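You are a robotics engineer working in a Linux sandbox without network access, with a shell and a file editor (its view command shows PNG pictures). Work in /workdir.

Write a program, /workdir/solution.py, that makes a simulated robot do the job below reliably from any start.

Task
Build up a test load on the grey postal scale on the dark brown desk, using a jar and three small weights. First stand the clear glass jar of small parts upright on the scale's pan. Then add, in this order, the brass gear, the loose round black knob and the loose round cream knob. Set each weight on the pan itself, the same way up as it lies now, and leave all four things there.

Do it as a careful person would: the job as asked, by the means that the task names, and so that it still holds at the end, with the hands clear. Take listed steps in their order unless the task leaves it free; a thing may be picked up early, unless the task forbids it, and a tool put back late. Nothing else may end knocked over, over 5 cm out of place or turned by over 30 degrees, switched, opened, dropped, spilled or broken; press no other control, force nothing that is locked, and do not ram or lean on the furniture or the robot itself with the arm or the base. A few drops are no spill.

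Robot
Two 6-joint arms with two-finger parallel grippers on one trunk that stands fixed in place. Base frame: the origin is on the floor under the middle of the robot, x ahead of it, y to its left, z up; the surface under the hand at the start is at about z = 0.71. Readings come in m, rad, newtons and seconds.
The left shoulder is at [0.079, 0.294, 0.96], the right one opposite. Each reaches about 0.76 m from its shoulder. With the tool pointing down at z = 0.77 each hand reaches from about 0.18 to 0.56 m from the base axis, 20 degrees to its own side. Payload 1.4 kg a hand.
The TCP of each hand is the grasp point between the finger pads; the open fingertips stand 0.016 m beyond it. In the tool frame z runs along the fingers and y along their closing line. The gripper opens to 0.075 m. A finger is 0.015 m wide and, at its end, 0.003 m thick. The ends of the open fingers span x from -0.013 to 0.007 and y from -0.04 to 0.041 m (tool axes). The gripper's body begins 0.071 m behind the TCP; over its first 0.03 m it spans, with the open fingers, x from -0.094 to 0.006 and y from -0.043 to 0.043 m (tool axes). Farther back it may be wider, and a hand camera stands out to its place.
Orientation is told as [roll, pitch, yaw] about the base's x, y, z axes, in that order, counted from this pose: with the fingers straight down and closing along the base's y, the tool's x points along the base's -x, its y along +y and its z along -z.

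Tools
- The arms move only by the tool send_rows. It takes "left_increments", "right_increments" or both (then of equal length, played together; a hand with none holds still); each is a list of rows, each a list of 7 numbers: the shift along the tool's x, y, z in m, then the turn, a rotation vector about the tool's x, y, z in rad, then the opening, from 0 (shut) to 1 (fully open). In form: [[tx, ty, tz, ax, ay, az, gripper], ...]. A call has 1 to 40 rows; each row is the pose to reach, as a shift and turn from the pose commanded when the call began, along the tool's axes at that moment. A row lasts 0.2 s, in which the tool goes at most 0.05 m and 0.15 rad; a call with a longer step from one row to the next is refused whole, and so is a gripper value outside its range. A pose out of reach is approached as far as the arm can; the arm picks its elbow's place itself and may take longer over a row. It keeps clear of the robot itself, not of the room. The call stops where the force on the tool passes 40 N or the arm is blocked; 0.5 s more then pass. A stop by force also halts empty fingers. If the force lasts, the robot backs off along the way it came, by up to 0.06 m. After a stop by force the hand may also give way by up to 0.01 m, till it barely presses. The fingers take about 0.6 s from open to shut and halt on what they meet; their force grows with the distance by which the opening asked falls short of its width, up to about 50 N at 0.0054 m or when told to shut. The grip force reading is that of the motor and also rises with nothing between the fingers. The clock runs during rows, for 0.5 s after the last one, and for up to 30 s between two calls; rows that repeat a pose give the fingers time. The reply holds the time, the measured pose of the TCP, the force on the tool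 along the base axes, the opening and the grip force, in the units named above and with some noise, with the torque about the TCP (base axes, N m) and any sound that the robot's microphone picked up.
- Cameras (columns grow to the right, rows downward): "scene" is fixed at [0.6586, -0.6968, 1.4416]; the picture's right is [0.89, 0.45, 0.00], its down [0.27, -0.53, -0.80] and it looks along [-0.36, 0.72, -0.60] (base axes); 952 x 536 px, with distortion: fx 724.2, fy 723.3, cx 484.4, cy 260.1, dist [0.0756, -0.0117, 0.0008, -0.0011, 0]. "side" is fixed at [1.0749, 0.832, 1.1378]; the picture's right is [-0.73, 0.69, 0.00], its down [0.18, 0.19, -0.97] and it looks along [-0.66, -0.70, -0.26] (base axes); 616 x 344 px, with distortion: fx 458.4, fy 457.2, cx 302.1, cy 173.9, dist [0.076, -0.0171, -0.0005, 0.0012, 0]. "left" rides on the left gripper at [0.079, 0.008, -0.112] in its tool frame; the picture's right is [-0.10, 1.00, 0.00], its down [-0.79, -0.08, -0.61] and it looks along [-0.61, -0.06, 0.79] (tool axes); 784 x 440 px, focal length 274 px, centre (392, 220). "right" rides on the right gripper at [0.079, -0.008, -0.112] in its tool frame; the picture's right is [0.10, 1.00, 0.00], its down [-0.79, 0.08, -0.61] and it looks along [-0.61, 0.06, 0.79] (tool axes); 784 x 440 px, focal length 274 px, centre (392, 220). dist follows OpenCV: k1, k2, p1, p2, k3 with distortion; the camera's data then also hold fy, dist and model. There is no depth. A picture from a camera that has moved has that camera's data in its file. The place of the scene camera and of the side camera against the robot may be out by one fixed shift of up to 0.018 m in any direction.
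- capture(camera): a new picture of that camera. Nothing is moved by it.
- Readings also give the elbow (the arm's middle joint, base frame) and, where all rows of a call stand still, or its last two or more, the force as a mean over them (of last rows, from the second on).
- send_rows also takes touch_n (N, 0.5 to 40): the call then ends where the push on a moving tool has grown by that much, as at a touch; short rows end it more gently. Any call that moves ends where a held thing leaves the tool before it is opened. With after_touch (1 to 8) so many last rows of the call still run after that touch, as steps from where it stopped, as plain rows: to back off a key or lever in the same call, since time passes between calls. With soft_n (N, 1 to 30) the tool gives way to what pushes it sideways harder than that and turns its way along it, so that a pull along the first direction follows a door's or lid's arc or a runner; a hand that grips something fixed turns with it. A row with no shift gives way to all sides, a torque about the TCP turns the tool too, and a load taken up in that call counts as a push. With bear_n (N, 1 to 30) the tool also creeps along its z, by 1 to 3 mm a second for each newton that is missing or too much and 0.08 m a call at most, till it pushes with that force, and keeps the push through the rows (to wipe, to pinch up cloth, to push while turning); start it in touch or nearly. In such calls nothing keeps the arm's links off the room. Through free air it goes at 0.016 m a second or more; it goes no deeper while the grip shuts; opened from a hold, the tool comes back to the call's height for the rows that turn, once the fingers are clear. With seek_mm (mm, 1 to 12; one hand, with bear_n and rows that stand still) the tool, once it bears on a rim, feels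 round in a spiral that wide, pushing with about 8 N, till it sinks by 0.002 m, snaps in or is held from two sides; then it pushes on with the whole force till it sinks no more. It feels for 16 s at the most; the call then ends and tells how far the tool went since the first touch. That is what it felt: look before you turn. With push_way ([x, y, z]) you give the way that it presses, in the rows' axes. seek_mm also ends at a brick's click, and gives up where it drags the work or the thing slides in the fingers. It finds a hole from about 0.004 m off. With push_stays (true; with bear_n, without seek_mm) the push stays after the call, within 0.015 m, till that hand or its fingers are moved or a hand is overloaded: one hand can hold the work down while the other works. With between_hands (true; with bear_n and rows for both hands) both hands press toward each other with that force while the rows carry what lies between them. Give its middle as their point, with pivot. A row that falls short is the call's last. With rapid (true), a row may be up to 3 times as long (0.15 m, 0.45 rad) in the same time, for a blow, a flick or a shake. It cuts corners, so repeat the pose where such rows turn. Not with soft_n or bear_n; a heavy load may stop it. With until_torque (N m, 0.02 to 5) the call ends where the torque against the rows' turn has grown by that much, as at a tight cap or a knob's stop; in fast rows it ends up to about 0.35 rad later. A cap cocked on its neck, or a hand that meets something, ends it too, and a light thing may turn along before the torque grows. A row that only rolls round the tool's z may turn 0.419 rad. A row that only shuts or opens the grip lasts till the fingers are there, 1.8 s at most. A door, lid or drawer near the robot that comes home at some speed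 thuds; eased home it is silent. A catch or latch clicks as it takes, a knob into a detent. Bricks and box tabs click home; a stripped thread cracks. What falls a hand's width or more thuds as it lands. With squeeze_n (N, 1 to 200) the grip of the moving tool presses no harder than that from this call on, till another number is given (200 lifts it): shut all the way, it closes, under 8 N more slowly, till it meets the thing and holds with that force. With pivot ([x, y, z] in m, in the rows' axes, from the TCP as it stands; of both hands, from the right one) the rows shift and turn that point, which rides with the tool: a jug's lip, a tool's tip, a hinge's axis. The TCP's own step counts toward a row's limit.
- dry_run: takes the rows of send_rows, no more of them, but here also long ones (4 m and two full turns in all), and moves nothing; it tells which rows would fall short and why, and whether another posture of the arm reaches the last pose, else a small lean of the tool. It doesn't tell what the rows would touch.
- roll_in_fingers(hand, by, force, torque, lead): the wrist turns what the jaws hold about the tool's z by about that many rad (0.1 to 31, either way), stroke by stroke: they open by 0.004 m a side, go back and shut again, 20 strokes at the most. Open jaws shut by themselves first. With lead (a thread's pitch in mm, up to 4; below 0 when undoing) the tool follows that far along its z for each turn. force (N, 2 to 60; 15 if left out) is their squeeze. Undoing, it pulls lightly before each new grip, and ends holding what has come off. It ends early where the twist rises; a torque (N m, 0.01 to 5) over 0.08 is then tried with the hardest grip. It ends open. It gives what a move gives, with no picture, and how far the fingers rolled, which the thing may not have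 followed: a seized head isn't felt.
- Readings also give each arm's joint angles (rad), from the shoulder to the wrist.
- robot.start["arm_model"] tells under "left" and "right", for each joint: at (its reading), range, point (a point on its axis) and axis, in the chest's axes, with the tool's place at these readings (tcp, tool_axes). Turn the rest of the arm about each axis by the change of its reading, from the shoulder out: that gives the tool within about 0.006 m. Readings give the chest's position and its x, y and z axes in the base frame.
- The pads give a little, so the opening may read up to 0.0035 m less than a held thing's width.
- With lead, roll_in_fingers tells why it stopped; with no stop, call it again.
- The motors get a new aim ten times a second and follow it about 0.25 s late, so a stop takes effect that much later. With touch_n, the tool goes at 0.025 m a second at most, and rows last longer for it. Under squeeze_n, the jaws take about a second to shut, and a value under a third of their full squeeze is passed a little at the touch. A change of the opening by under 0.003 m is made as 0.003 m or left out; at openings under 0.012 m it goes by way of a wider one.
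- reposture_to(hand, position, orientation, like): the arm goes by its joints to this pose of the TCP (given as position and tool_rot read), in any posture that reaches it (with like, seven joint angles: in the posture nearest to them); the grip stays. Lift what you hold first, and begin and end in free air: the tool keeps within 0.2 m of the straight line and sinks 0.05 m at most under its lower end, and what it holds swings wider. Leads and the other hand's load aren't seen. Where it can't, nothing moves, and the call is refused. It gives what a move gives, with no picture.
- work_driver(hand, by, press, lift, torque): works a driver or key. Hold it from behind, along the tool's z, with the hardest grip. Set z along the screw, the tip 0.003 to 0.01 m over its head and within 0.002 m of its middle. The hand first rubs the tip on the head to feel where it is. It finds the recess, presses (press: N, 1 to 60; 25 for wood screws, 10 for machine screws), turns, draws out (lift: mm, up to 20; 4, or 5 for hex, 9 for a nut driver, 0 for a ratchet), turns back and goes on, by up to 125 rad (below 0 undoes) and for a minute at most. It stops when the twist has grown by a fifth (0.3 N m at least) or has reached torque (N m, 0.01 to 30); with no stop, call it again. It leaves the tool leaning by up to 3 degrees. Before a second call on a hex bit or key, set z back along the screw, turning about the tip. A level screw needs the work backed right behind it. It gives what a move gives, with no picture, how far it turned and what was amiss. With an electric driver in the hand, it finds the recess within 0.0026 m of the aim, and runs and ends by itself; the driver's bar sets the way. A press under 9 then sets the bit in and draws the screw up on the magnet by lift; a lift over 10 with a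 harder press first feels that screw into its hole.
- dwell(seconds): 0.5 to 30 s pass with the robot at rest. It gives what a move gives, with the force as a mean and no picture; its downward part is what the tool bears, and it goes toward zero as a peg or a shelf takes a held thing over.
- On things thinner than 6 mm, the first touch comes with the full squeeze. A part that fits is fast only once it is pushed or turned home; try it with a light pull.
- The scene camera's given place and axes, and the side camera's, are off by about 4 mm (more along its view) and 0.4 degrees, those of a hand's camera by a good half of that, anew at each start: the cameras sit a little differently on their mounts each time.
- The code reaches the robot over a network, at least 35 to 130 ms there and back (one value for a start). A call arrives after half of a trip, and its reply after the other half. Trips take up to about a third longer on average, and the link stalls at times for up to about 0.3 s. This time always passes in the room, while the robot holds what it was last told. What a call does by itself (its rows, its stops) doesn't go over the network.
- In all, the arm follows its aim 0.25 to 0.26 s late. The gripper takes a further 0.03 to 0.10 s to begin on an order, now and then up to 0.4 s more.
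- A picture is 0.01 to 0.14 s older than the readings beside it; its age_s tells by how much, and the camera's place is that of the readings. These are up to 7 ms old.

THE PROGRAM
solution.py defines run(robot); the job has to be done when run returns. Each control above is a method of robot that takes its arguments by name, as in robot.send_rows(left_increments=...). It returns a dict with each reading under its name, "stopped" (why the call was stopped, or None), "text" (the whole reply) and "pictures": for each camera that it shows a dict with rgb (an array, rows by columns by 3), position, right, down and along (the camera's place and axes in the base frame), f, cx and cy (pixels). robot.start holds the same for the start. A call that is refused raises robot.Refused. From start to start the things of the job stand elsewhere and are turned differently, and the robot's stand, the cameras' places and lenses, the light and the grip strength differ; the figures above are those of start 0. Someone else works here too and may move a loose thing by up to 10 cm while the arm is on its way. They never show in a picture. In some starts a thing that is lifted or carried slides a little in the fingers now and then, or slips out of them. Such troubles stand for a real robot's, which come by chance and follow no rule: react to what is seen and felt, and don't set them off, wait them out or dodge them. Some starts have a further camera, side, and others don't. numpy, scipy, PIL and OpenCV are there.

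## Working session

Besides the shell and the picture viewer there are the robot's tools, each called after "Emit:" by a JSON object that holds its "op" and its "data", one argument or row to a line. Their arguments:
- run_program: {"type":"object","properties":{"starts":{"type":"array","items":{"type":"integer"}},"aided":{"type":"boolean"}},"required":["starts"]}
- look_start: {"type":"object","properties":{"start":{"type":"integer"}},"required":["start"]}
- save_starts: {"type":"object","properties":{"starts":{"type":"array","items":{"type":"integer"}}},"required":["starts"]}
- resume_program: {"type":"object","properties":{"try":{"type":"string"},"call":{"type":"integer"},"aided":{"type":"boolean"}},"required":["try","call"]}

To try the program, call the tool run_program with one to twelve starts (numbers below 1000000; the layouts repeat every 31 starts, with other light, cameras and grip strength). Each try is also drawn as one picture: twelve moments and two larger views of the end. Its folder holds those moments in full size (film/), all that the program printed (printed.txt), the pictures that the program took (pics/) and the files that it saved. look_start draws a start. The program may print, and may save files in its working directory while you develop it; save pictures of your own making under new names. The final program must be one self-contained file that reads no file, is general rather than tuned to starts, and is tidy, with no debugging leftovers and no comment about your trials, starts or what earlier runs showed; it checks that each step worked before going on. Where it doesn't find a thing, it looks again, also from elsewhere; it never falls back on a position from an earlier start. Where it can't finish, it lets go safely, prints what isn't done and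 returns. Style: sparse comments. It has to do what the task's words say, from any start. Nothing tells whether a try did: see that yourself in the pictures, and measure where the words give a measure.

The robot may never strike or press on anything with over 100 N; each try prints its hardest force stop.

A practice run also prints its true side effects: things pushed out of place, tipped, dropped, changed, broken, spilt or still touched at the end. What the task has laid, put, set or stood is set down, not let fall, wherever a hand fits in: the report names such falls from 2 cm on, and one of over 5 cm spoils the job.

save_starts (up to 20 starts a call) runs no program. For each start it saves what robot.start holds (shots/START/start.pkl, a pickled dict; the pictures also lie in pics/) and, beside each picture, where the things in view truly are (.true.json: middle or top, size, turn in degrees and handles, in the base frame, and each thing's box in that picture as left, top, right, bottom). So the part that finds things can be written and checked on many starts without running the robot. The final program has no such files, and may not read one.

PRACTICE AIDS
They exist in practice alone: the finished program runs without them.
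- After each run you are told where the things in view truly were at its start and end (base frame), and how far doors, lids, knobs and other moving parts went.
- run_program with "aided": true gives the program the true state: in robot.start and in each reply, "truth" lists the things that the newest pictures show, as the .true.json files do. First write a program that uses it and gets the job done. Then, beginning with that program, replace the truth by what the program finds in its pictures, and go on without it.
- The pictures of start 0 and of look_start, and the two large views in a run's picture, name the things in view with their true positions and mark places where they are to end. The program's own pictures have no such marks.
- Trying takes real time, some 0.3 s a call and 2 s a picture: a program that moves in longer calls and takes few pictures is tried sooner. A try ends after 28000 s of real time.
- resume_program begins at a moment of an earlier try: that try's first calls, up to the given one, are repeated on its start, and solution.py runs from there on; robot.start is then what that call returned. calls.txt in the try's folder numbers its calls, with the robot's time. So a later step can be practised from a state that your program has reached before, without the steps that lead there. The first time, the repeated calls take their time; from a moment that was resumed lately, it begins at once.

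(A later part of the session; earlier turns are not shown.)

```bash
cd /workdir; ls; ls runs | tail -15; cat runs/012_start35/log.txt | cut -c1-220 | head -150
```

```text
build.sh
calib0.py
crop.py
data.py
ed.py
feat.py
fing.py
fstat.py
gather1.py
held.py
heldv.py
kin.py
lay.py
lg.sh
m.py
mont.py
mounts.pkl
moves.py
pics
probe_lib.py
prof.py
rec1.pkl
rec2.pkl
rp.py
runs
shots
solution.py
src
src_009
start0
summ.py
t_cal.py
t_dbg.py
t_det.py
t_fing.py
t_joint.py
t_merit.py
t_mount.py
t_plan.py
t_sc.py
t_seat.py
t_show.py
t_slid.py
t_stat.py
t_true.py
t_yaw.py
tips.py
tipz.py
tipz2.py
true.pkl
v
zoom.py
011_start43
011_start44
011_start45
012_start31
012_start32
012_start33
012_start34
012_start35
012_start37
012_start38
012_start40
012_start41
012_start42
012_start46
012_start47
   t1.4 r n4 d [  5.7 124.2  16.9] p [ 0.2477 -0.3511  1.0019] F [1.5, -1.6, 2.6] w 0.075 0.0   
   t2.9 l n4 d [46.8 66.3  6.1] p [0.2571 0.1995 1.0018] F [3.4, -2.1, 2.6] w 0.0031 0.0   
 LOOK 0 2.2s scale/None 0.70, jar/None 0.70, gear/None 0.97, black/None 0.87, cream/None 0.94, spool/None 0.68 | err [ 0.8 -0.7 -0.4] [ 0.1 -1.7 -0.6]
      est-true sc[ 20 -54   0] ja[ 40 -23   0] ge[  8 -16   0] bl[ 11 -13   0] cr[ 28 -33   0] sp[ 56 -47   0]
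   t6.8 l n5 d [ -57.3 -189.8   22.8] p [0.2605 0.0035 0.9968] F [-2.1, 6.2, -3.9] w 0.0031 0.1   
 LOOK 1 0.4s scale/0 0.73, jar/0 0.90, gear/0.14 0.16, black/0 0.99, cream/0 0.97, spool/0 0.95 | err [ 0.2 -0.2  2.6] [ 5.7 -1.1  4.9]
      est-true sc[ 10 -56   0] ja[ 14 -19   0] ge[  8 -12   0] bl[  8 -12   0] cr[  9 -20   0] sp[ 18 -30   0]
   t9.5 l n8 d [105.9 327.5 -41.3] p [0.2511 0.3499 1.0045] F [3.0, 1.2, 1.6] w 0.0031 0.1   
   t10.9 r n3 d [-22.  -44.4   9.7] p [ 0.2582 -0.3981  0.9983] F [-3.6, 2.6, -2.9] w 0.005 0.1   
 LOOK 2 0.5s scale/0 0.76, jar/0 0.87, gear/0 0.59, gear/0.035 0.96, black/0 0.98, cream/0 0.26, cream/0.035 0.97, spool/0 0.52, spool/0.035 0.29, spool/0.14 0.24 | err [-0.5  0.7 -1.4] [ 6.8  7.2 11.2]
      est-true sc[  1 -61   0] ja[ 7 -8  0] ge[  2 -19   0] bl[  1 -18   0] cr[ 6 -6  0] sp[  9 -32   0]
   t13.3 r n6 d [  0.3 248.1  -3.6] p [ 0.2591 -0.15    0.9991] F [-3.9, -3.6, -4.4] w 0.005 0.0   
 LOOK 3 0.3s scale/0 0.62, jar/0 0.95, gear/0 0.99, black/0 0.99, cream/0 0.95, spool/0 0.46, spool/0.035 0.86 | err [ 1.2  2.3 -1.8] [ 0.  -5.1 -6.1]
      est-true sc[  1 -61   0] ja[ 3 -9  0] ge[  3 -16   0] bl[  1 -16   0] cr[ 3 -8  0]
TRANSFER jar
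CHOOSE jar
   dry every row is in reach
  -> Plan(cost=np.float64(0.5778378277193017), arm='right', tilt=0.58, yaw=np.float64(0.46494203733189976), end_yaw=np.float64(0.3952013979867454), spot=array([-0.043 ,  0.0335]))
PICK  jar
   t16.2 r n6 d [-155.6 -117.6  151.6] p [ 0.4743 -0.2272  0.9096] F [-7.4, 0.3, -1.7] w 0.075 0.0   
LINE_UP  jar 0.118 0.02
   t17.0 r n1 d [ 8.5  0.8 14.7] p [ 0.4813 -0.2242  0.8972] F [-3.6, 0.0, 1.2] w 0.075 0.1   
 LOOK 4 0.4s scale/0 0.67, jar/0 0.91, gear/0.14 0.00, black/0 0.96, cream/0.14 0.18, spool/0 0.98 | err [-0.9  2.  -1.9] [-2.2 -5.3 -0.9]
      est-true sc[ -2 -60   0] ja[-1 -7  0] ge[  1 -15   0] bl[ -1 -15   0] cr[ 2 -8  0] sp[ 3 -7  0]
LINE_UP  jar 0.07300000000000001 0.005
   t18.7 r n3 d [13.3  3.1 58. ] p [ 0.4954 -0.2112  0.8374] F [-6.4, -2.1, 0.9] w 0.075 0.0   
   t19.6 r n1 d [-7.1 -0.3 -1.5] p [ 0.499  -0.2102  0.8403] F [-2.6, -1.2, -0.5] w 0.075 0.1   
 LOOK 5 0.6s scale/0 0.56, scale/0.035 0.25, scale/0.14 0.25, jar/0 0.94, gear/0.14 0.00, black/0 0.98, cream/0.14 0.15, spool/0 0.99 | err [-1.2  1.8 -1.8] [-1.2 -9.2 -3. ]
      est-true sc[ -2 -60   0] ja[-1 -7  0] ge[  1 -15   0] bl[ -1 -15   0] cr[ 2 -8  0] sp[ 2 -7  0]
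   t21.1 r n1 d [-3.7  4.4 -2.7] p [ 0.5006 -0.2038  0.8437] F [-3.3, -0.5, -1.8] w 0.075 0.1   
 LOOK 6 0.6s scale/0 0.55, scale/0.035 0.26, scale/0.14 0.23, jar/0 0.94, gear/0.14 0.00, black/0 0.98, cream/0.14 0.17, spool/0 0.99 | err [-1.2  1.7 -1.9] [-0.9 -9.2 -3.5]
      est-true sc[ -2 -60   0] ja[-1 -7  0] ge[  1 -15   0] bl[ -1 -15   0] cr[ 2 -8  0] sp[ 2 -7  0]
LINE_UP  jar 0.0 0.004
   t23.4 r n5 d [ 4.7  0.7 84.3] p [ 0.5408 -0.1859  0.7764] F [-7.5, -1.6, 2.4] w 0.075 0.0   
   t24.2 r n1 d [1.7 1.4 4. ] p [ 0.5416 -0.1831  0.7723] F [-2.1, -1.2, 1.0] w 0.075 0.1   
 LOOK 7 0.6s scale/0 0.69, jar/0 0.66, gear/0.14 0.00, black/0.14 0.39, cream/0.14 0.35, spool/0 0.96 | err [-0.6  1.9 -2.2] [-1.5 -9.4 -5.6]
      est-true sc[ -3 -60   0] ja[-3 -6  0] ge[  0 -16   0] bl[ -1 -15   0] cr[ 2 -8  0] sp[ 1 -6  0]
   t26.5 r n3 d [0. 0. 0.] p [ 0.5424 -0.1826  0.7725] F [-3.4, -0.8, 1.2] w 0.0552 50.3   
   t27.5 r n2 d [-10.3  -0.  -14.7] p [ 0.5373 -0.1832  0.7742] F [-0.4, -1.1, -3.8] w 0.0552 50.2   
   t28.6 r n2 d [-13.1  -1.5 -10.9] p [ 0.5341 -0.1848  0.7835] F [3.6, 0.7, -6.0] w 0.0552 49.9   
   t29.6 r n2 d [-10.9  -1.4  -1.3] p [ 0.5401 -0.184   0.7896] F [-0.4, -0.3, -4.2] w 0.0552 49.7   
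 LOOK 8 0.9s scale/0 0.53, scale/0.035 0.21, scale/0.14 0.19, gear/0.14 0.00, black/0.14 0.58, cream/0.14 0.15, spool/0 0.98 | err [-0.8  1.9 -2.1] [-1.7 -9.3 -6.4]
      est-true sc[ -3 -60   0] ge[  0 -16   0] bl[ -1 -15   0] cr[ 2 -8  0] sp[ 1 -6  0] HELD [ 0.545 -0.186  0.725  0.826] [-3.5 -6.4 -1.4] slid -2.6
DELIVER right
CARRY right [ 0.567  -0.0857  0.811 ] 0.3999111966133756
   t31.9 r n3 d [-14.2  -0.  -20.8] p [ 0.5422 -0.1837  0.8144] F [0.2, -0.6, -5.7] w 0.0552 50.0   
   t33.8 r n8 d [-52.   63.4  10.9] p [ 0.5606 -0.14    0.8622] F [-0.7, -0.3, 0.0] w 0.0 37.2  stopped in row 5 (right hand): the held thing left the tool; the commanded pose is now the measured one {'stopped in row 5 (
  SETBACK in carry the jar is not in the fingers
  SETBACK in deliver the jar is not in the fingers
WITHDRAW right
   t35.0 r n3 d [-28.    0.1 -34.2] p [ 0.5591 -0.1415  0.8963] F [-4.5, -1.0, -2.9] w 0.0 36.4   
   t35.8 r n1 d [-7.8  0.8 -6.7] p [ 0.5602 -0.1407  0.9056] F [2.1, -0.1, -1.4] w 0.0 36.6   
 LOOK 9 0.5s scale/0 0.41, scale/0.035 0.30, scale/0.14 0.29, jar/None 0.25, gear/0.14 0.00, black/0.14 0.19, cream/0.14 0.00, spool/0.14 0.00 | err [-0.8  1.9 -2.1] [-1.7 -9.3 -6.4]
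      est-true sc[ -3 -60   0] ge[  0 -16   0] bl[ -1 -15   0] cr[ 2 -8  0] sp[ 1 -6  0]
  SETBACK in transfer the jar is not in the fingers
TRANSFER jar
UNSEEN {'jar'} [ 0.5442 -0.1903  0.71  ]
   t38.4 r n7 d [ 157.   109.1 -250.2] p [ 0.262  -0.1448  1.0054] F [2.0, 0.7, 0.0] w 0.004 0.1   
 LOOK 10 0.6s scale/0 0.73, jar/None 0.23, gear/0 0.98, black/0 0.99, cream/0 0.97, spool/0 0.98 | err [ 0.6  2.5 -2.6] [  3.8  -6.5 -11.6]
      est-true sc[ -4 -57   0] ge[ -1 -16   0] bl[ -3 -15   0] cr[ 2 -7  0]
   t40.8 r n5 d [  52.  -198.5  -14. ] p [ 0.2447 -0.3535  0.9985] F [3.1, 0.7, 2.0] w 0.004 0.1   
   t43.0 l n8 d [  77.3 -340.2  -28.9] p [0.2619 0.0038 1.0024] F [-3.8, 7.1, -4.9] w 0.0031 0.1   
 LOOK 11 0.6s scale/0 0.75, jar/None 0.29, gear/0.14 0.11, black/0 0.98, cream/0 0.50, cream/0.035 0.98, spool/0 0.68, spool/0.035 0.84 | err [0.  0.2 2.5] [-2.1 -5.3  3.1]
      est-true sc[ -3 -57   0] ge[ -1 -16   0] bl[ -3 -14   0] cr[ -1 -20   0] sp[  4 -25   0]
   t46.0 l n8 d [106.6 327.6 -36.2] p [0.2465 0.3467 1.0008] F [0.8, -2.5, 1.3] w 0.0031 0.1   
   t47.2 r n3 d [-25.7 -40.9   8.1] p [ 0.2608 -0.3986  1.0013] F [-1.1, 3.8, -4.0] w 0.004 0.1   
 LOOK 12 0.8s scale/0 0.17, scale/0.035 0.41, scale/0.14 0.59, jar/None 0.30, gear/0 0.59, gear/0.035 0.00, gear/0.14 0.94, black/0 0.98, cream/0 0.22, cream/0.035 0.99, spool/0 0.43, spool/0.035 0.43, spool/0.14 0.36 | 
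      est-true sc[ -3 -58   0] ge[  0 -16   0] bl[ -2 -15   0] cr[ 4 -5  0] sp[  2 -26   0]
   t49.5 r n3 d [10.6 48.6 -2.5] p [ 0.253  -0.3502  1.0019] F [1.6, -2.7, 1.8] w 0.004 0.1   
   t51.2 l n5 d [  22.5 -145.3   -9.5] p [0.2595 0.1997 0.9983] F [-0.3, 1.2, -1.3] w 0.0031 0.2   
 LOOK 13 0.5s scale/0 0.81, jar/None 0.23, gear/0 0.96, black/0 0.98, cream/0 0.51, cream/0.035 0.97, spool/0 0.97 | err [0.3 0.2 2.7] [-1.1 -6.4  2.8]
      est-true sc[ -3 -59   0] ge[  0 -15  -1] bl[ -1 -15   0] cr[ -1 -23   0] sp[  1 -28   0]
   t53.4 l n5 d [ 49.8 140.7 -19.8] p [0.2558 0.3517 1.0017] F [-2.4, -1.1, -3.0] w 0.0031 0.1   
   t55.8 r n8 d [ -7.1 164.2  90.4] p [ 0.324  -0.2041  0.9192] F [-4.3, -0.7, -0.4] w 0.004 0.1   
 LOOK 14 0.4s scale/0 0.68, jar/None 0.22, gear/0 0.99, black/0 0.95, cream/0 0.63, cream/0.035 0.99, spool/0 0.27, spool/0.035 0.96 | err [-1.3  1.4 -2.3] [ 4.6 -5.4 -6.7]
      est-true sc[ -3 -58   0] ge[  0 -15  -1] bl[ -1 -14   0] cr[ 4 -6  0] sp[ 4 -1  0]
   t58.0 r n5 d [-157.7  -19.    41.1] p [ 0.4747 -0.1267  0.932 ] F [-7.5, -3.9, -2.8] w 0.004 0.0   
 LOOK 15 0.6s scale/0 0.60, jar/None 0.15, gear/0.14 0.00, black/0.14 0.31, cream/0.14 0.32, spool/0 0.98 | err [-0.1  1.4 -2.9] [ -0.2 -11.3 -11.8]
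      est-true sc[ -2 -58   0] ge[  0 -15  -1] bl[ -2 -14   0] cr[ 2 -7  0] sp[ 3 -4  0]
   t60.3 r n5 d [   7.  -223.2   -2.8] p [ 0.4664 -0.3491  0.9251] F [-4.0, 1.2, -2.4] w 0.004 0.1   
 LOOK 16 0.6s scale/0 0.65, jar/None 0.27, gear/0.14 0.00, black/0 0.96, cream/0.14 0.22, spool/0 0.99 | err [-1.7  0.7 -1.9] [ 1.8 -1.  -2.2]
      est-true sc[ -3 -58   0] ge[  0 -15  -1] bl[ -1 -14  -1] cr[ 2 -7  0] sp[ 2 -3  0]
   t62.9 r n6 d [ 174.8   61.  -134.7] p [ 0.2544 -0.3494  1.005 ] F [2.1, 0.6, 1.9] w 0.004 0.1   
   t65.4 l n9 d [  45.4 -359.    70.2] p [0.3249 0.0023 0.923 ] F [-5.4, 6.6, -1.5] w 0.0031 0.1   
 LOOK 17 0.5s scale/0 0.72, jar/None 0.19, gear/0.14 0.00, black/0 0.97, cream/0 0.57, cream/0.035 0.95, spool/0.14 0.00 | err [0.1 0.3 2.4] [-0.5 -4.1  5. ]
      est-true sc[ -2 -58   0] ge[  0 -15  -1] bl[ -1 -14  -1] cr[ -2 -24   0] sp[ 2 -4  0]
   t67.7 l n5 d [-46.  158.    8.5] p [0.4698 0.0725 0.9334] F [-9.9, 5.5, -3.3] w 0.0031 0.1   
 LOOK 18 0.7s scale/0 0.69, jar/None 0.20, gear/0.14 0.00, black/0.14 0.25, cream/0 0.99, spool/0 0.44, spool/0.035 0.77 | err [0.2 0.6 2. ] [-3.7 -7.4  5.6]
      est-true sc[ -2 -58   0] ge[  0 -15  -1] bl[ -1 -14  -1] cr[ -4 -25   0] sp[  5 -32   0]
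   t70.9 l n9 d [ 238.5  223.2 -151.8] p [0.2513 0.3497 0.9984] F [1.7, -0.8, 1.2] w 0.0031 0.2   
   t72.5 r n5 d [ -97.9 -103.1  116.7] p [ 0.3503 -0.4831  0.926 ] F [-4.6, 4.2, -1.4] w 0.004 0.0   
 LOOK 19 0.4s scale/0.14 0.00, jar/None 0.23, gear/0.14 0.00, black/0.14 0.00, cream/0.14 0.00, spool/0 0.39, spool/0.035 0.92 | err [-1.   0.1  0.1] [  0.9 -12.   -1.9]
      est-true sc[ -2 -59   0] ge[  1 -15  -1] bl[ -1 -14  -1] cr[ -5 -24   0] sp[  2 -30   0]
   t74.6 r n5 d [ 114.9   81.  -116.2] p [ 0.254  -0.3515  1.0032] F [-0.1, -0.9, 0.6] w 0.004 0.1   
   t76.2 l n5 d [ -37.6 -173.7   85.7] p [0.3569 0.2027 0.9286] F [-7.6, 2.2, -2.5] w 0.0031 0.2   
 LOOK 20 0.5s scale/0 0.71, jar/None 0.27, gear/0 0.95, black/0 0.99, cream/0 0.97, spool/0 0.98 | err [0.3 0.3 2.8] [-0.4 -7.1  3.3]
      est-true sc[ -1 -59   0] ge[  1 -14  -1] bl[  0 -14  -1] cr[ -3 -24   0] sp[  3 -33   0]
  SETBACK in transfer the jar could not be found
TRANSFER jar
UNSEEN {'jar'} [ 0.5447 -0.1907  0.71  ]
   t78.6 l n5 d [ 103.6  124.7 -109.3] p [0.2535 0.3464 0.9935] F [2.1, -0.1, -0.6] w 0.0031 0.0   
   t80.2 r n5 d [ 43.6 196.5 -11.7] p [ 0.2556 -0.1529  0.9964] F [-2.4, -3.1, -4.5] w 0.004 0.0   
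 LOOK 21 0.6s scale/0 0.76, jar/None 0.21, gear/0 0.99, black/0 0.99, cream/0 0.85, spool/0 0.42, spool/0.035 0.90 | err [ 0.1  2.4 -2.3] [  2.4 -10.1  -9. ]
      est-true sc[ -2 -59   0] ge[  0 -15  -1] bl[ -1 -14  -1] cr[  1 -11   0]
   t82.5 r n5 d [  42.2 -191.9  -16.7] p [ 0.2491 -0.3463  1.0002] F [-0.8, 1.7, -2.3] w 0.004 0.1   
   t84.7 l n8 d [  70.7 -337.9  -30.5] p [0.2604 0.0039 1.0039] F [-3.3, 6.5, -3.7] w 0.0031 0.0   
 LOOK 22 0.6s scale/0 0.73, jar/None 0.29, gear/0.14 0.14, black/0 0.98, cream/0 0.98, spool/0 0.98 | err [-1.1  0.1  2.8] [  2.  -11.1  -3.7]
      est-true sc[ -1 -60   0] ge[  1 -14  -1] bl[  0 -15  -1] cr[  0 -13   0] sp[ -3 -11   0]
   t87.6 l n8 d [104.9 328.3 -33.6] p [0.249  0.3496 1.0013] F [0.0, -1.3, 0.2] w 0.0031 0.0   
   t89.0 r n3 d [-22.9 -49.    8.8] p [ 0.2636 -0.3995  0.9989] F [1.0, 2.2, -0.6] w 0.004 0.0   
 LOOK 23 0.5s scale/0 0.29, scale/0.035 0.50, jar/None 0.26, gear/0 0.57, gear/0.035 0.97, black/0 0.98, cream/0 0.98, spool/0 0.98 | err [-2.4  0.2 -1.2] [ 5.2 -1.1 -4.9]
      est-true sc[ -1 -60   0] ge[  1 -14  -1] bl[  0 -15  -1] cr[  0 -11   1] sp[-4 -8  0]
   t90.9 r n3 d [12.6 49.5 -5.4] p [ 0.2523 -0.35    1.0024] F [1.5, -1.4, 0.8] w 0.004 0.1   
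   t92.5 l n5 d [  25.6 -147.5   -9.6] p [0.2579 0.2008 0.999 ] F [0.4, 2.8, -1.6] w 0.0031 0.1   
 LOOK 24 0.4s scale/0 0.79, jar/None 0.26, gear/0 0.97, black/0 0.99, cream/0 0.98, spool/0 0.98 | err [-1.2 -0.5  3. ] [ -3.4 -13.7  -1.3]
      est-true sc[ -1 -60  -1] ge[  2 -14  -1] bl[  0 -15  -1] cr[ -2 -12   1] sp[ -6 -11   1]
   t94.7 l n5 d [ 49.1 139.9 -18.6] p [0.2528 0.3523 1.0042] F [-0.2, -1.0, -0.8] w 0.0031 0.0   
   t96.9 r n8 d [ -6.9 163.6  92.3] p [ 0.325  -0.2039  0.9158] F [-5.3, -2.4, -1.3] w 0.004 0.1   
 LOOK 25 0.3s scale/0 0.62, jar/None 0.21, gear/0 0.98, black/0 0.95, cream/0 0.99, spool/0 0.99 | err [-1.1  0.8 -1. ] [ -2.  -11.5  -6.5]
      est-true sc[ -1 -60  -1] ge[  2 -15  -1] bl[  0 -15  -1] cr[ -1 -11   1] sp[-5 -9  1]
   t98.9 r n5 d [-158.1  -18.3   37. ] p [ 0.4727 -0.1268  0.9337] F [-7.4, -4.7, -1.6] w 0.004 0.1   
 LOOK 26 0.6s scale/0 0.60, jar/None 0.17, gear/0.14 0.00, black/0.14 0.23, cream/0.14 0.32, spool/0 0.98 | err [ 0.4  1.1 -1.3] [ -3.3 -13.6 -11.1]
      est-true sc[ -1 -60  -1] ge[  2 -15  -1] bl[  1 -15  -1] cr[ -1 -11   1] sp[ -4 -10   1]
   t101.2 r n5 d [   5.9 -223.2   -1.3] p [ 0.4733 -0.3464  0.9301] F [-5.1, 1.1, -2.4] w 0.004 0.0   
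 LOOK 27 0.6s scale/0 0.65, jar/None 0.29, gear/0.14 0.00, black/0 0.96, cream/0.14 0.25, spool/0 0.98 | err [-1.3  0.7 -0.9] [-3.8 -4.4 -1.7]
      est-true sc[ -1 -60  -1] ge[  2 -15  -1] bl[  0 -15  -1] cr[ -1 -11   1] sp[-4 -9  1]
   t103.7 r n6 d [ 182.    60.4 -134.2] p [ 0.251  -0.3515  1.002 ] F [2.6, -0.3, 3.2] w 0.004 0.0   
   t106.1 l n9 d [  47.  -360.2   72.3] p [ 0.328  -0.0047  0.9219] F [-5.2, 6.8, -1.8] w 0.0031 0.0   
 LOOK 28 0.5s scale/0 0.69, jar/None 0.18, gear/0.14 0.00, black/0 0.99, cream/0 0.98, spool/0.14 0.00 | err [-1.8 -0.3  3.3] [ -1.4 -10.   -6. ]
      est-true sc[ -1 -60  -1] ge[  2 -15  -1] bl[  1 -15  -1] cr[ -1 -11   1] sp[-5 -9  1]
   t108.5 l n6 d [-38.7 160.9   4.9] p [0.4697 0.0777 0.9286] F [-8.1, 4.8, -1.7] w 0.0031 0.1   
 LOOK 29 0.6s scale/0 0.60, jar/None 0.17, gear/0.14 0.00, black/0.14 0.27, cream/0 0.99, spool/0 0.98 | err [-2.  -0.4  3. ] [ -6.9 -17.5   5. ]
      est-true sc[ -1 -60  -1] ge[  2 -15  -1] bl[  0 -15  -1] cr[ -2 -11   2] sp[ -5 -10   1]
   t111.5 l n8 d [ 233.   219.1 -158.9] p [0.25   0.35   1.0036] F [1.5, -0.9, -0.5] w 0.0031 0.0   
   t113.1 r n5 d [-104.7  -98.1  113.9] p [ 0.3504 -0.479   0.9291] F [-3.9, 3.1, -1.1] w 0.004 0.0   
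 LOOK 30 0.3s scale/0.14 0.00, jar/None 0.22, gear/0.14 0.00, black/0.14 0.00, cream/0.14 0.00, spool/0 0.99 | err [-2.   0.8 -1.3] [-0.7 -0.1 -2.5]
      est-true sc[ -1 -60  -1] ge[  2 -15  -1] bl[  0 -15  -1] cr[ -2 -11   2] sp[ -5 -10   1]
   t115.1 r n4 d [ 112.9   78.3 -113.5] p [ 0.2563 -0.3546  1.0015] F [0.8, -1.6, 1.8] w 0.004 0.3   
   t116.7 l n5 d [ -38.3 -174.5   90. ] p [0.3541 0.1969 0.9275] F [-5.3, 2.9, -2.1] w 0.0031 0.1   
 LOOK 31 0.5s scale/0 0.64, jar/None 0.31, gear/0 0.94, black/0 0.99, cream/0 0.97, spool/0 0.99 | err [-1.2 -0.3  2.7] [ -3.6 -14.2   3.5]
      est-true sc[ -1 -60  -1] ge[  2 -14  -1] bl[  0 -15  -1] cr[ -2 -11   1] sp[ -5 -10   1]
  SETBACK in transfer the jar could not be found
TRANSFER jar
UNSEEN {'jar'} [ 0.5437 -0.1921  0.7098]
   t119.0 l n5 d [ 102.4  129.9 -110.3] p [0.2532 0.3502 0.9982] F [-2.8, -1.2, -4.7] w 0.0031 0.1   
   t120.6 r n5 d [ 45.8 198.9 -14.3] p [ 0.2523 -0.1505  0.9978] F [-1.6, -2.0, -2.7] w 0.004 0.0   
 LOOK 32 0.5s scale/0 0.65, jar/None 0.29, gear/0 0.99, black/0 0.99, cream/0 0.98, spool/0 0.98 | err [-0.   1.8 -1.6] [ -1.8 -12.8 -10.1]
      est-true sc[ -1 -60  -2] ge[  2 -14  -1] bl[  0 -15  -1] cr[ -2 -11   2]
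   t122.8 r n5 d [  40.2 -194.8  -16.1] p [ 0.25   -0.3521  1.0009] F [0.7, 0.6, 0.8] w 0.004 0.0   
   t125.2 l n8 d [  75.8 -340.8  -28.1] p [0.2643 0.0021 1.0008] F [1.6, -3.0, 0.6] w 0.0031 0.0   
```

```bash
cd /workdir; cat src/a_geom.py src/d_arm.py src/e_plan.py
```

```text
"""Load the postal scale: the jar first, then the gear, the black knob and the cream knob."""
import contextlib
import itertools
from collections import namedtuple

import cv2
import numpy as np
from scipy import ndimage
from scipy.spatial.transform import Rotation

DESK = 0.71
DESK_AREA = (0.15, -0.75), (0.75, 0.4)
SCALE_MIDDLE = np.array([0.0, -0.022, 0.0])
SCALE_HALF = np.array([0.089, 0.102])
PAN_HALF = np.array([0.089, 0.0795])
PAN_HEIGHT = 0.041
UP = np.array([0.0, 0.0, 1.0])
FINGERS_DOWN = np.diag([-1.0, 1.0, -1.0])
FULL_OPEN = 0.075
ORDER = ("jar", "gear", "black knob", "cream knob")

# Points of the hand, in tool axes.
PINCH = np.array([-0.002, 0.0, 0.008])
TIP_CORNER = np.array([0.006, 0.0, 0.016])
CAMERA = np.array([0.079, 0.0, -0.112])
WRIST = np.array([-0.046, 0.0, -0.24])

JOINT_PLAY = np.array([0.008, 0.002, 0.0, 0.002, 0.003, 0.003, 0.003])
TILTS = (0.1, 0.22, 0.34, 0.46, 0.58, 0.7)
HUTCH_FRONT = 0.66
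CARRY_GAP = 0.018
CLEAR_HEIGHT = 0.9
PRESSING = 7.0
STIFFNESS = 1500.0
HOMES = {"left": np.array([0.25, 0.35, 1.0]), "right": np.array([0.25, -0.35, 1.0])}
HIGH_LOOKOUTS = [("left", (0.26, 0.2, 1.0), -0.3), ("left", (0.26, 0.0, 1.0), -0.3),
                 ("right", (0.26, -0.4, 1.0), 0.0), ("right", (0.26, -0.15, 1.0), 0.2)]
LOW_LOOKOUTS = [("right", (0.36, -0.48, 0.93), -0.4), ("right", (0.47, -0.35, 0.93), 0.3),
                ("right", (0.33, -0.2, 0.92), 0.6), ("right", (0.47, -0.13, 0.93), 0.0),
                ("left", (0.33, 0.0, 0.92), -0.8), ("left", (0.47, 0.08, 0.93), -0.2),
                ("left", (0.36, 0.2, 0.93), -0.2)]

# tips: height of the fingertips over the thing's foot; wish: its preferred offset from the pan's middle.
Grip = namedtuple("Grip", "tips opening width wish")
GRIPS = {"jar": Grip(0.042, 0.075, 0.056, (0.06, -0.05)),
         "gear": Grip(0.008, 0.04, 0.01, (0.02, 0.038)),
         "black knob": Grip(0.007, 0.058, 0.03, (-0.05, 0.038)),
         "cream knob": Grip(0.007, 0.058, 0.03, (-0.05, -0.038))}
Plan = namedtuple("Plan", "cost arm tilt yaw end_yaw spot")
# foot: in tool axes; tilt: that of the tool which holds it upright; origin: the TCP's place and yaw at the grasp.
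Load = namedtuple("Load", "name foot tilt origin")


# ---------------------------------------------------------------- shapes

def turn(vector):
    return cv2.Rodrigues(np.asarray(vector, float))[0]


def turn_of(matrix):
    return Rotation.from_matrix(matrix).as_rotvec()


def attitude(yaw, tilt):
    """The tool's axes with the fingers leaning by tilt from straight down, toward the heading yaw."""
    return turn(UP * yaw) @ turn([0, -tilt, 0]) @ FINGERS_DOWN


def ramp(value, low, high):
    return np.clip((value - low) / (high - low), 0.0, 1.0)


def excess(value, unit):
    return (np.maximum(value, 0) / unit) ** 2


def drum(*rings, count=24):
    """Points of a convex body of revolution, from (radius, height) pairs."""
    a = np.linspace(0, 2 * np.pi, count, endpoint=False)
    return np.vstack([np.c_[r * np.cos(a), r * np.sin(a), np.full(count, z)] for r, z in rings])


def frame(half_x, y0, y1, z, count=8):
    """Points along the sides of a level rectangle."""
    corners = np.array([[-half_x, y0, z], [half_x, y0, z], [half_x, y1, z], [-half_x, y1, z]])
    return np.vstack([np.linspace(corners[i - 1], corners[i], count, endpoint=False) for i in range(4)])


# Convex parts of each thing, from the middle of its foot (the scale: from under the pan's middle).
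KNOB = [drum((0.017, 0.0), (0.017, 0.0045), (0.0143, 0.006)), drum((0.0143, 0.006), (0.014, 0.022))]
PARTS = {
    "scale": [np.vstack([frame(0.082, -0.1223, 0.0695, 0.0045), frame(0.084, -0.1243, 0.0715, 0.0075),
                         frame(0.084, -0.1243, 0.0715, 0.031), frame(0.08, -0.1203, 0.0675, 0.035)]),
              np.vstack([frame(0.089, -0.0795, 0.0795, z) for z in (0.0375, 0.0405)])],
    "jar": [drum((0.0256, 0.001), (0.0256, 0.044)), drum((0.0234, 0.081), (0.0234, 0.1))],
    "gear": [drum((0.0217, 0.0), (0.0217, 0.0057)), drum((0.0054, 0.0057), (0.0054, 0.018))],
    "black knob": KNOB,
    "cream knob": KNOB,
    "spool": [drum((0.0263, 0.0), (0.0263, 0.002)), drum((0.0216, 0.002), (0.0216, 0.048)),
              drum((0.0263, 0.048), (0.0263, 0.05))],
}
RADIUS = {"jar": 0.028, "gear": 0.022, "black knob": 0.017, "cream knob": 0.017, "spool": 0.026}
HEIGHT = {"jar": 0.1, "gear": 0.018, "black knob": 0.022, "cream knob": 0.022, "spool": 0.05}
BOUNDS = {name: [drum((RADIUS[name], 0.0), (RADIUS[name], HEIGHT[name]))] for name in RADIUS}
BOUNDS.update(gear=PARTS["gear"], scale=PARTS["scale"])

# Cuts across a finger, from its tip back: tool z, front x, inner and outer face beyond the half opening.
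FINGER_CUTS = np.array([(0.016, -0.004, 0.0, 0.003), (0.0, -0.019, 0.0, 0.0054), (-0.02, -0.039, 0.0016, 0.0112),
                        (-0.04, -0.06, 0.003, 0.0203), (-0.057, -0.094, 0.003, 0.029), (-0.071, -0.094, 0.003, 0.042)])


def finger(side, opening):
    rims = [np.array([[x, side * (opening / 2 + y), z] for x, y in
                      ((TIP_CORNER[0], inner), (TIP_CORNER[0], outer), (front, outer), (front, inner))])
            for z, front, inner, outer in FINGER_CUTS]
    return [np.vstack(pair) for pair in zip(rims, rims[1:])]


def finger_edges(side, opening):
    """A finger's outline as its camera sees it: up the outer side, over the tip and down the inner side."""
    z = np.linspace(-0.034, 0.014, 13)
    front, inner, outer = (np.interp(-z, -FINGER_CUTS[:, 0], FINGER_CUTS[:, k]) for k in (1, 2, 3))
    lines = [np.c_[np.full(13, TIP_CORNER[0]), outer, z], TIP_CORNER + np.linspace([0, 0.002, 0], [0, 0.001, 0], 5)]
    if opening > 0.03:
        lines.append(np.c_[front, inner, z][:4:-1])
    return [(line + [0, opening / 2, 0]) * [1, side, 1] for line in lines]


def gripper_parts(opening):
    body = np.array(list(itertools.product((-0.094, 0.006), (-0.052, 0.052), (-0.058, -0.1))))
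    return finger(-1, opening) + finger(1, opening) + [body]



# ---------------------------------------------------------------- arms

class Arm:
    """One arm. Every move is counted from the last reading, which takes out the sag of the soft joints."""

    def __init__(self, robot, side):
        self.robot, self.side = robot, side
        model = robot.start["arm_model"][side]
        self.model_angles, self.axes = np.array(model["at"]), np.array(model["axis"])
        self.pivots = np.array(model["point"]) + robot.start["chest position"]
        self.read(robot.start)
        self.grip, self.viewed_at = self.opening, self.angles

    def read(self, reply):
        self.position = np.array(reply[self.side + "_position"])
        self.rotation = Rotation.from_euler("xyz", reply[self.side + "_tool_rot"]).as_matrix() @ FINGERS_DOWN
        self.angles = np.array(reply[self.side + "_joint angles"])
        self.opening = reply[self.side + "_gripper_width"]
        self.upward_force = reply[self.side + "_force"][2]

    def rows(self, poses, step, swing):
        rows, position, rotation = [], self.position, self.rotation
        grip = float(np.clip(self.grip / FULL_OPEN, 0, 1))
        for goal, goal_rotation in poses:
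            shift, twist = goal - position, turn_of(rotation.T @ goal_rotation)
            count = int(max(np.linalg.norm(shift) / step, np.linalg.norm(twist) / swing)) + 1
            for share in np.arange(1, count + 1) / count:
                rows.append(np.r_[(position + share * shift - self.position) @ self.rotation,
                                  turn_of(self.rotation.T @ rotation @ turn(share * twist)), grip].tolist())
            position, rotation = goal, goal_rotation
        return rows

    def send(self, rows, **options):
        reply = self.robot.send_rows(**{self.side + "_increments": rows}, **options)
        self.read(reply)
        return reply["stopped"]

    def follow(self, poses, step=0.035, **options):
        """Go through the poses in one call. Gives why it was stopped, or None."""
        return self.send(self.rows(poses, step, 0.12)[:40], **options)

    def set_grip(self, opening, **options):
        self.grip = opening
        return self.send([[0.0] * 6 + [opening / FULL_OPEN]] * 3, **options)

    def reaches(self, poses):
        reply = self.robot.dry_run(**{self.side + "_increments": self.rows(poses, 1.0, 3.0)})
        return "every row is in reach" in reply["text"]

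    def heading(self, point):
        return np.arctan2(point[1] - self.pivots[0, 1], point[0] - self.pivots[0, 0])

    def strain(self, position, rotation):
        """A cost for a pose that stretches the arm or comes near the trunk or the other, parked hand."""
        wrist = position + rotation @ WRIST - self.pivots[0]
        stretch = np.hypot(np.hypot(*wrist[:2]) - 0.02, wrist[2] + self.pivots[0, 2] - self.pivots[1, 2])
        camera = position + rotation @ CAMERA
        apart = np.linalg.norm((position - HOMES[self.side] * [1, -1, 1])[:2])
        return excess(stretch - 0.465, 0.03) + excess(0.215 - camera[0], 0.025) + excess(0.24 - apart, 0.06)

    def play(self):
        """The uncertainty that the joints' play has added to the tool's pose since the last picture."""
        rotation, shift, columns = np.eye(3), np.zeros(3), []
        for axis, pivot, angle in zip(self.axes, self.pivots, self.angles - self.model_angles):
            lever = self.position - rotation @ pivot - shift
            columns.append(np.r_[self.rotation.T @ rotation @ axis, np.cross(rotation @ axis, lever)])
            joint = turn(axis * angle)
            rotation, shift = rotation @ joint, shift + rotation @ (pivot - joint @ pivot)
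        moved, self.viewed_at = abs(self.angles - self.viewed_at).max(), self.angles
        effects = np.array(columns).T * (JOINT_PLAY + min(0.05 * moved, 0.012))
        return effects @ effects.T


# ---------------------------------------------------------------- planning

def hand_points(opening):
    """Points over the underside of the fingers, the gripper's body and its camera, in tool axes."""
    camera = np.array(list(itertools.product((-0.025, 0.025), (-0.025, 0.025), (-0.075, 0.02)))) + CAMERA
    return np.unique(np.vstack([(part[:, None] + part).reshape(-1, 3) / 2
                                for part in gripper_parts(opening) + [camera]]).round(3), axis=0)


def load_parts(load):
    """The bounds of a held thing, in tool axes."""
    return [load.foot + part @ attitude(0, load.tilt) for part in BOUNDS[load.name]]


def grasp_position(name, foot, rotation, lift=0.0):
    """Where the TCP is when the fingers hold a thing that stands at foot, or are drawn back to lift above that."""
    position = foot - rotation @ PINCH
    position[2] = foot[2] + GRIPS[name].tips - (rotation @ TIP_CORNER)[2]
    return position + lift * rotation[:, 2] / rotation[2, 2]


def obstacles(world, points, without=()):
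    """For each thing in the way: the points' level distances from it, and the height of its top."""
    local = (points - world.position("scale")) @ world.pan_axes() - SCALE_MIDDLE
    if "scale" not in without:
        yield (abs(local[..., :2]) - SCALE_HALF).max(-1), DESK + PAN_HEIGHT
    for name in world.known - {"scale", *without}:
        foot = world.position(name)
        yield np.linalg.norm((points - foot)[..., :2], axis=-1) - RADIUS[name], foot[2] + HEIGHT[name]


def stance_cost(world, arm, name, foot, yaw, tilt, hand):
    """How awkward it is to have the open hand round a thing that stands at foot."""
    rotation = attitude(yaw, tilt)
    position = grasp_position(name, foot, rotation)
    points = position + hand @ rotation.T
    without = {name, "scale"} if foot[2] > DESK + PAN_HEIGHT / 2 else {name}
    room = min([np.maximum(gap, points[:, 2] - top).min() for gap, top in obstacles(world, points, without)],
               default=1.0)
    hutch = max(HUTCH_FRONT, world.position("scale")[0] + PAN_HALF[0] + 0.04) - points[:, 0].max()
    strain = max(arm.strain(place, rotation)
                 for place in (position + 0.04 * UP, grasp_position(name, foot, rotation, 0.05)))
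    return strain + excess(0.022 - room, 0.011) + excess(0.02 - hutch, 0.03) + 0.3 * (yaw - arm.heading(foot)) ** 2


def free_spots(world, name):
    """Places on the pan that leave room for the other things, as (cost, place in the pan's axes), best first."""
    reach, middle = PAN_HALF - RADIUS[name] - 0.018, world.from_pan([0, 0])[:2]
    spots = np.stack(np.meshgrid(*np.linspace(-reach, reach, 9).T), -1).reshape(-1, 2)
    feet = np.array([world.from_pan(spot) for spot in spots])
    costs = (np.linalg.norm(feet[:, :2] - middle - GRIPS[name].wish, axis=1) / (0.04 if name == "jar" else 0.1)) ** 2
    gaps = [gap for gap, _ in obstacles(world, feet, {name, "scale"})]
    gaps += [np.linalg.norm(feet[:, :2] - middle - GRIPS[later].wish, axis=1) - RADIUS[later]
             for later in ORDER[ORDER.index(name) + 1:]]
    for gap in gaps:
        costs += excess(0.024 + RADIUS[name] - gap, 0.008)
    return [(costs[i], spots[i]) for i in np.argsort(costs)[:30]]


def best_ending(world, arm, name, tilt):
    """The best way for an arm to set a thing on the pan at this tilt: (cost, yaw, spot)."""
    hand, endings = hand_points(GRIPS[name].opening), []
    for (cost, spot), swing in itertools.product(free_spots(world, name), (-0.6, -0.3, 0.0, 0.3, 0.6)):
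        goal = world.from_pan(spot)
        yaw = arm.heading(goal) + swing
        endings.append((cost + stance_cost(world, arm, name, goal, yaw, tilt, hand), yaw, spot))
    return min(endings, key=lambda ending: ending[0])


def plans(world, arms, name):
    """Ways to take a thing and set it on the pan with one hand at one tilt."""
    foot, hand = world.position(name), hand_points(GRIPS[name].opening)
    for arm, tilt in itertools.product(arms, TILTS):
        end_cost, end_yaw, spot = best_ending(world, arm, name, tilt)
        for yaw in arm.heading(foot) + np.linspace(-1.5, 1.5, 13):
            cost = end_cost + stance_cost(world, arm, name, foot, yaw, tilt, hand) + 3 * (tilt - 0.35) ** 2
            yield Plan(cost, arm, tilt, yaw, end_yaw, spot)


def carry_path(world, arm, load, goal, yaw):
    """Poses up to above goal that keep the hand and its load low, yet clear of everything."""
    start, rotation = world.true_pose(arm.side, arm.position, arm.rotation)
    start_yaw = np.arctan2(-rotation[0, 1], rotation[1, 1])
    share = np.linspace(0, 1, 3 + int(np.linalg.norm(goal - start) / 0.012 + abs(yaw - start_yaw) / 0.15))
    rotations = [attitude(start_yaw + part * (yaw - start_yaw), load.tilt) for part in share]
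    points = np.vstack([hand_points(arm.opening), *load_parts(load)])
    offsets = np.array([points @ rotation.T for rotation in rotations])
    across = np.cross(UP, goal - start)
    paths = []
    for bow in (0.0, -0.04, 0.04, -0.08, 0.08, -0.12, 0.12):
        line = (start + np.outer(share, goal - start)
                + np.outer(np.sin(np.pi * share), across) * bow / max(np.linalg.norm(across), 0.1))
        floor = np.full(offsets.shape[:2], DESK)
        for gap, top in obstacles(world, line[:, None] + offsets):
            floor = np.maximum(floor, top * (gap < CARRY_GAP))
        line[:, 2] = (floor + CARRY_GAP - offsets[..., 2]).max(1)
        along = np.r_[0, np.cumsum(np.linalg.norm(np.diff(line[:, :2], axis=0), axis=1))]
        line[:, 2] = (line[:, 2] - abs(along - along[:, None])).max(1)
        strain = max(arm.strain(*pose) for pose in zip(line, rotations))
        paths.append((line[:, 2].max() + line[:, 2].mean() + 0.2 * along[-1] + 0.05 * strain, line))
    return list(zip(min(paths, key=lambda path: path[0])[1], rotations))
```

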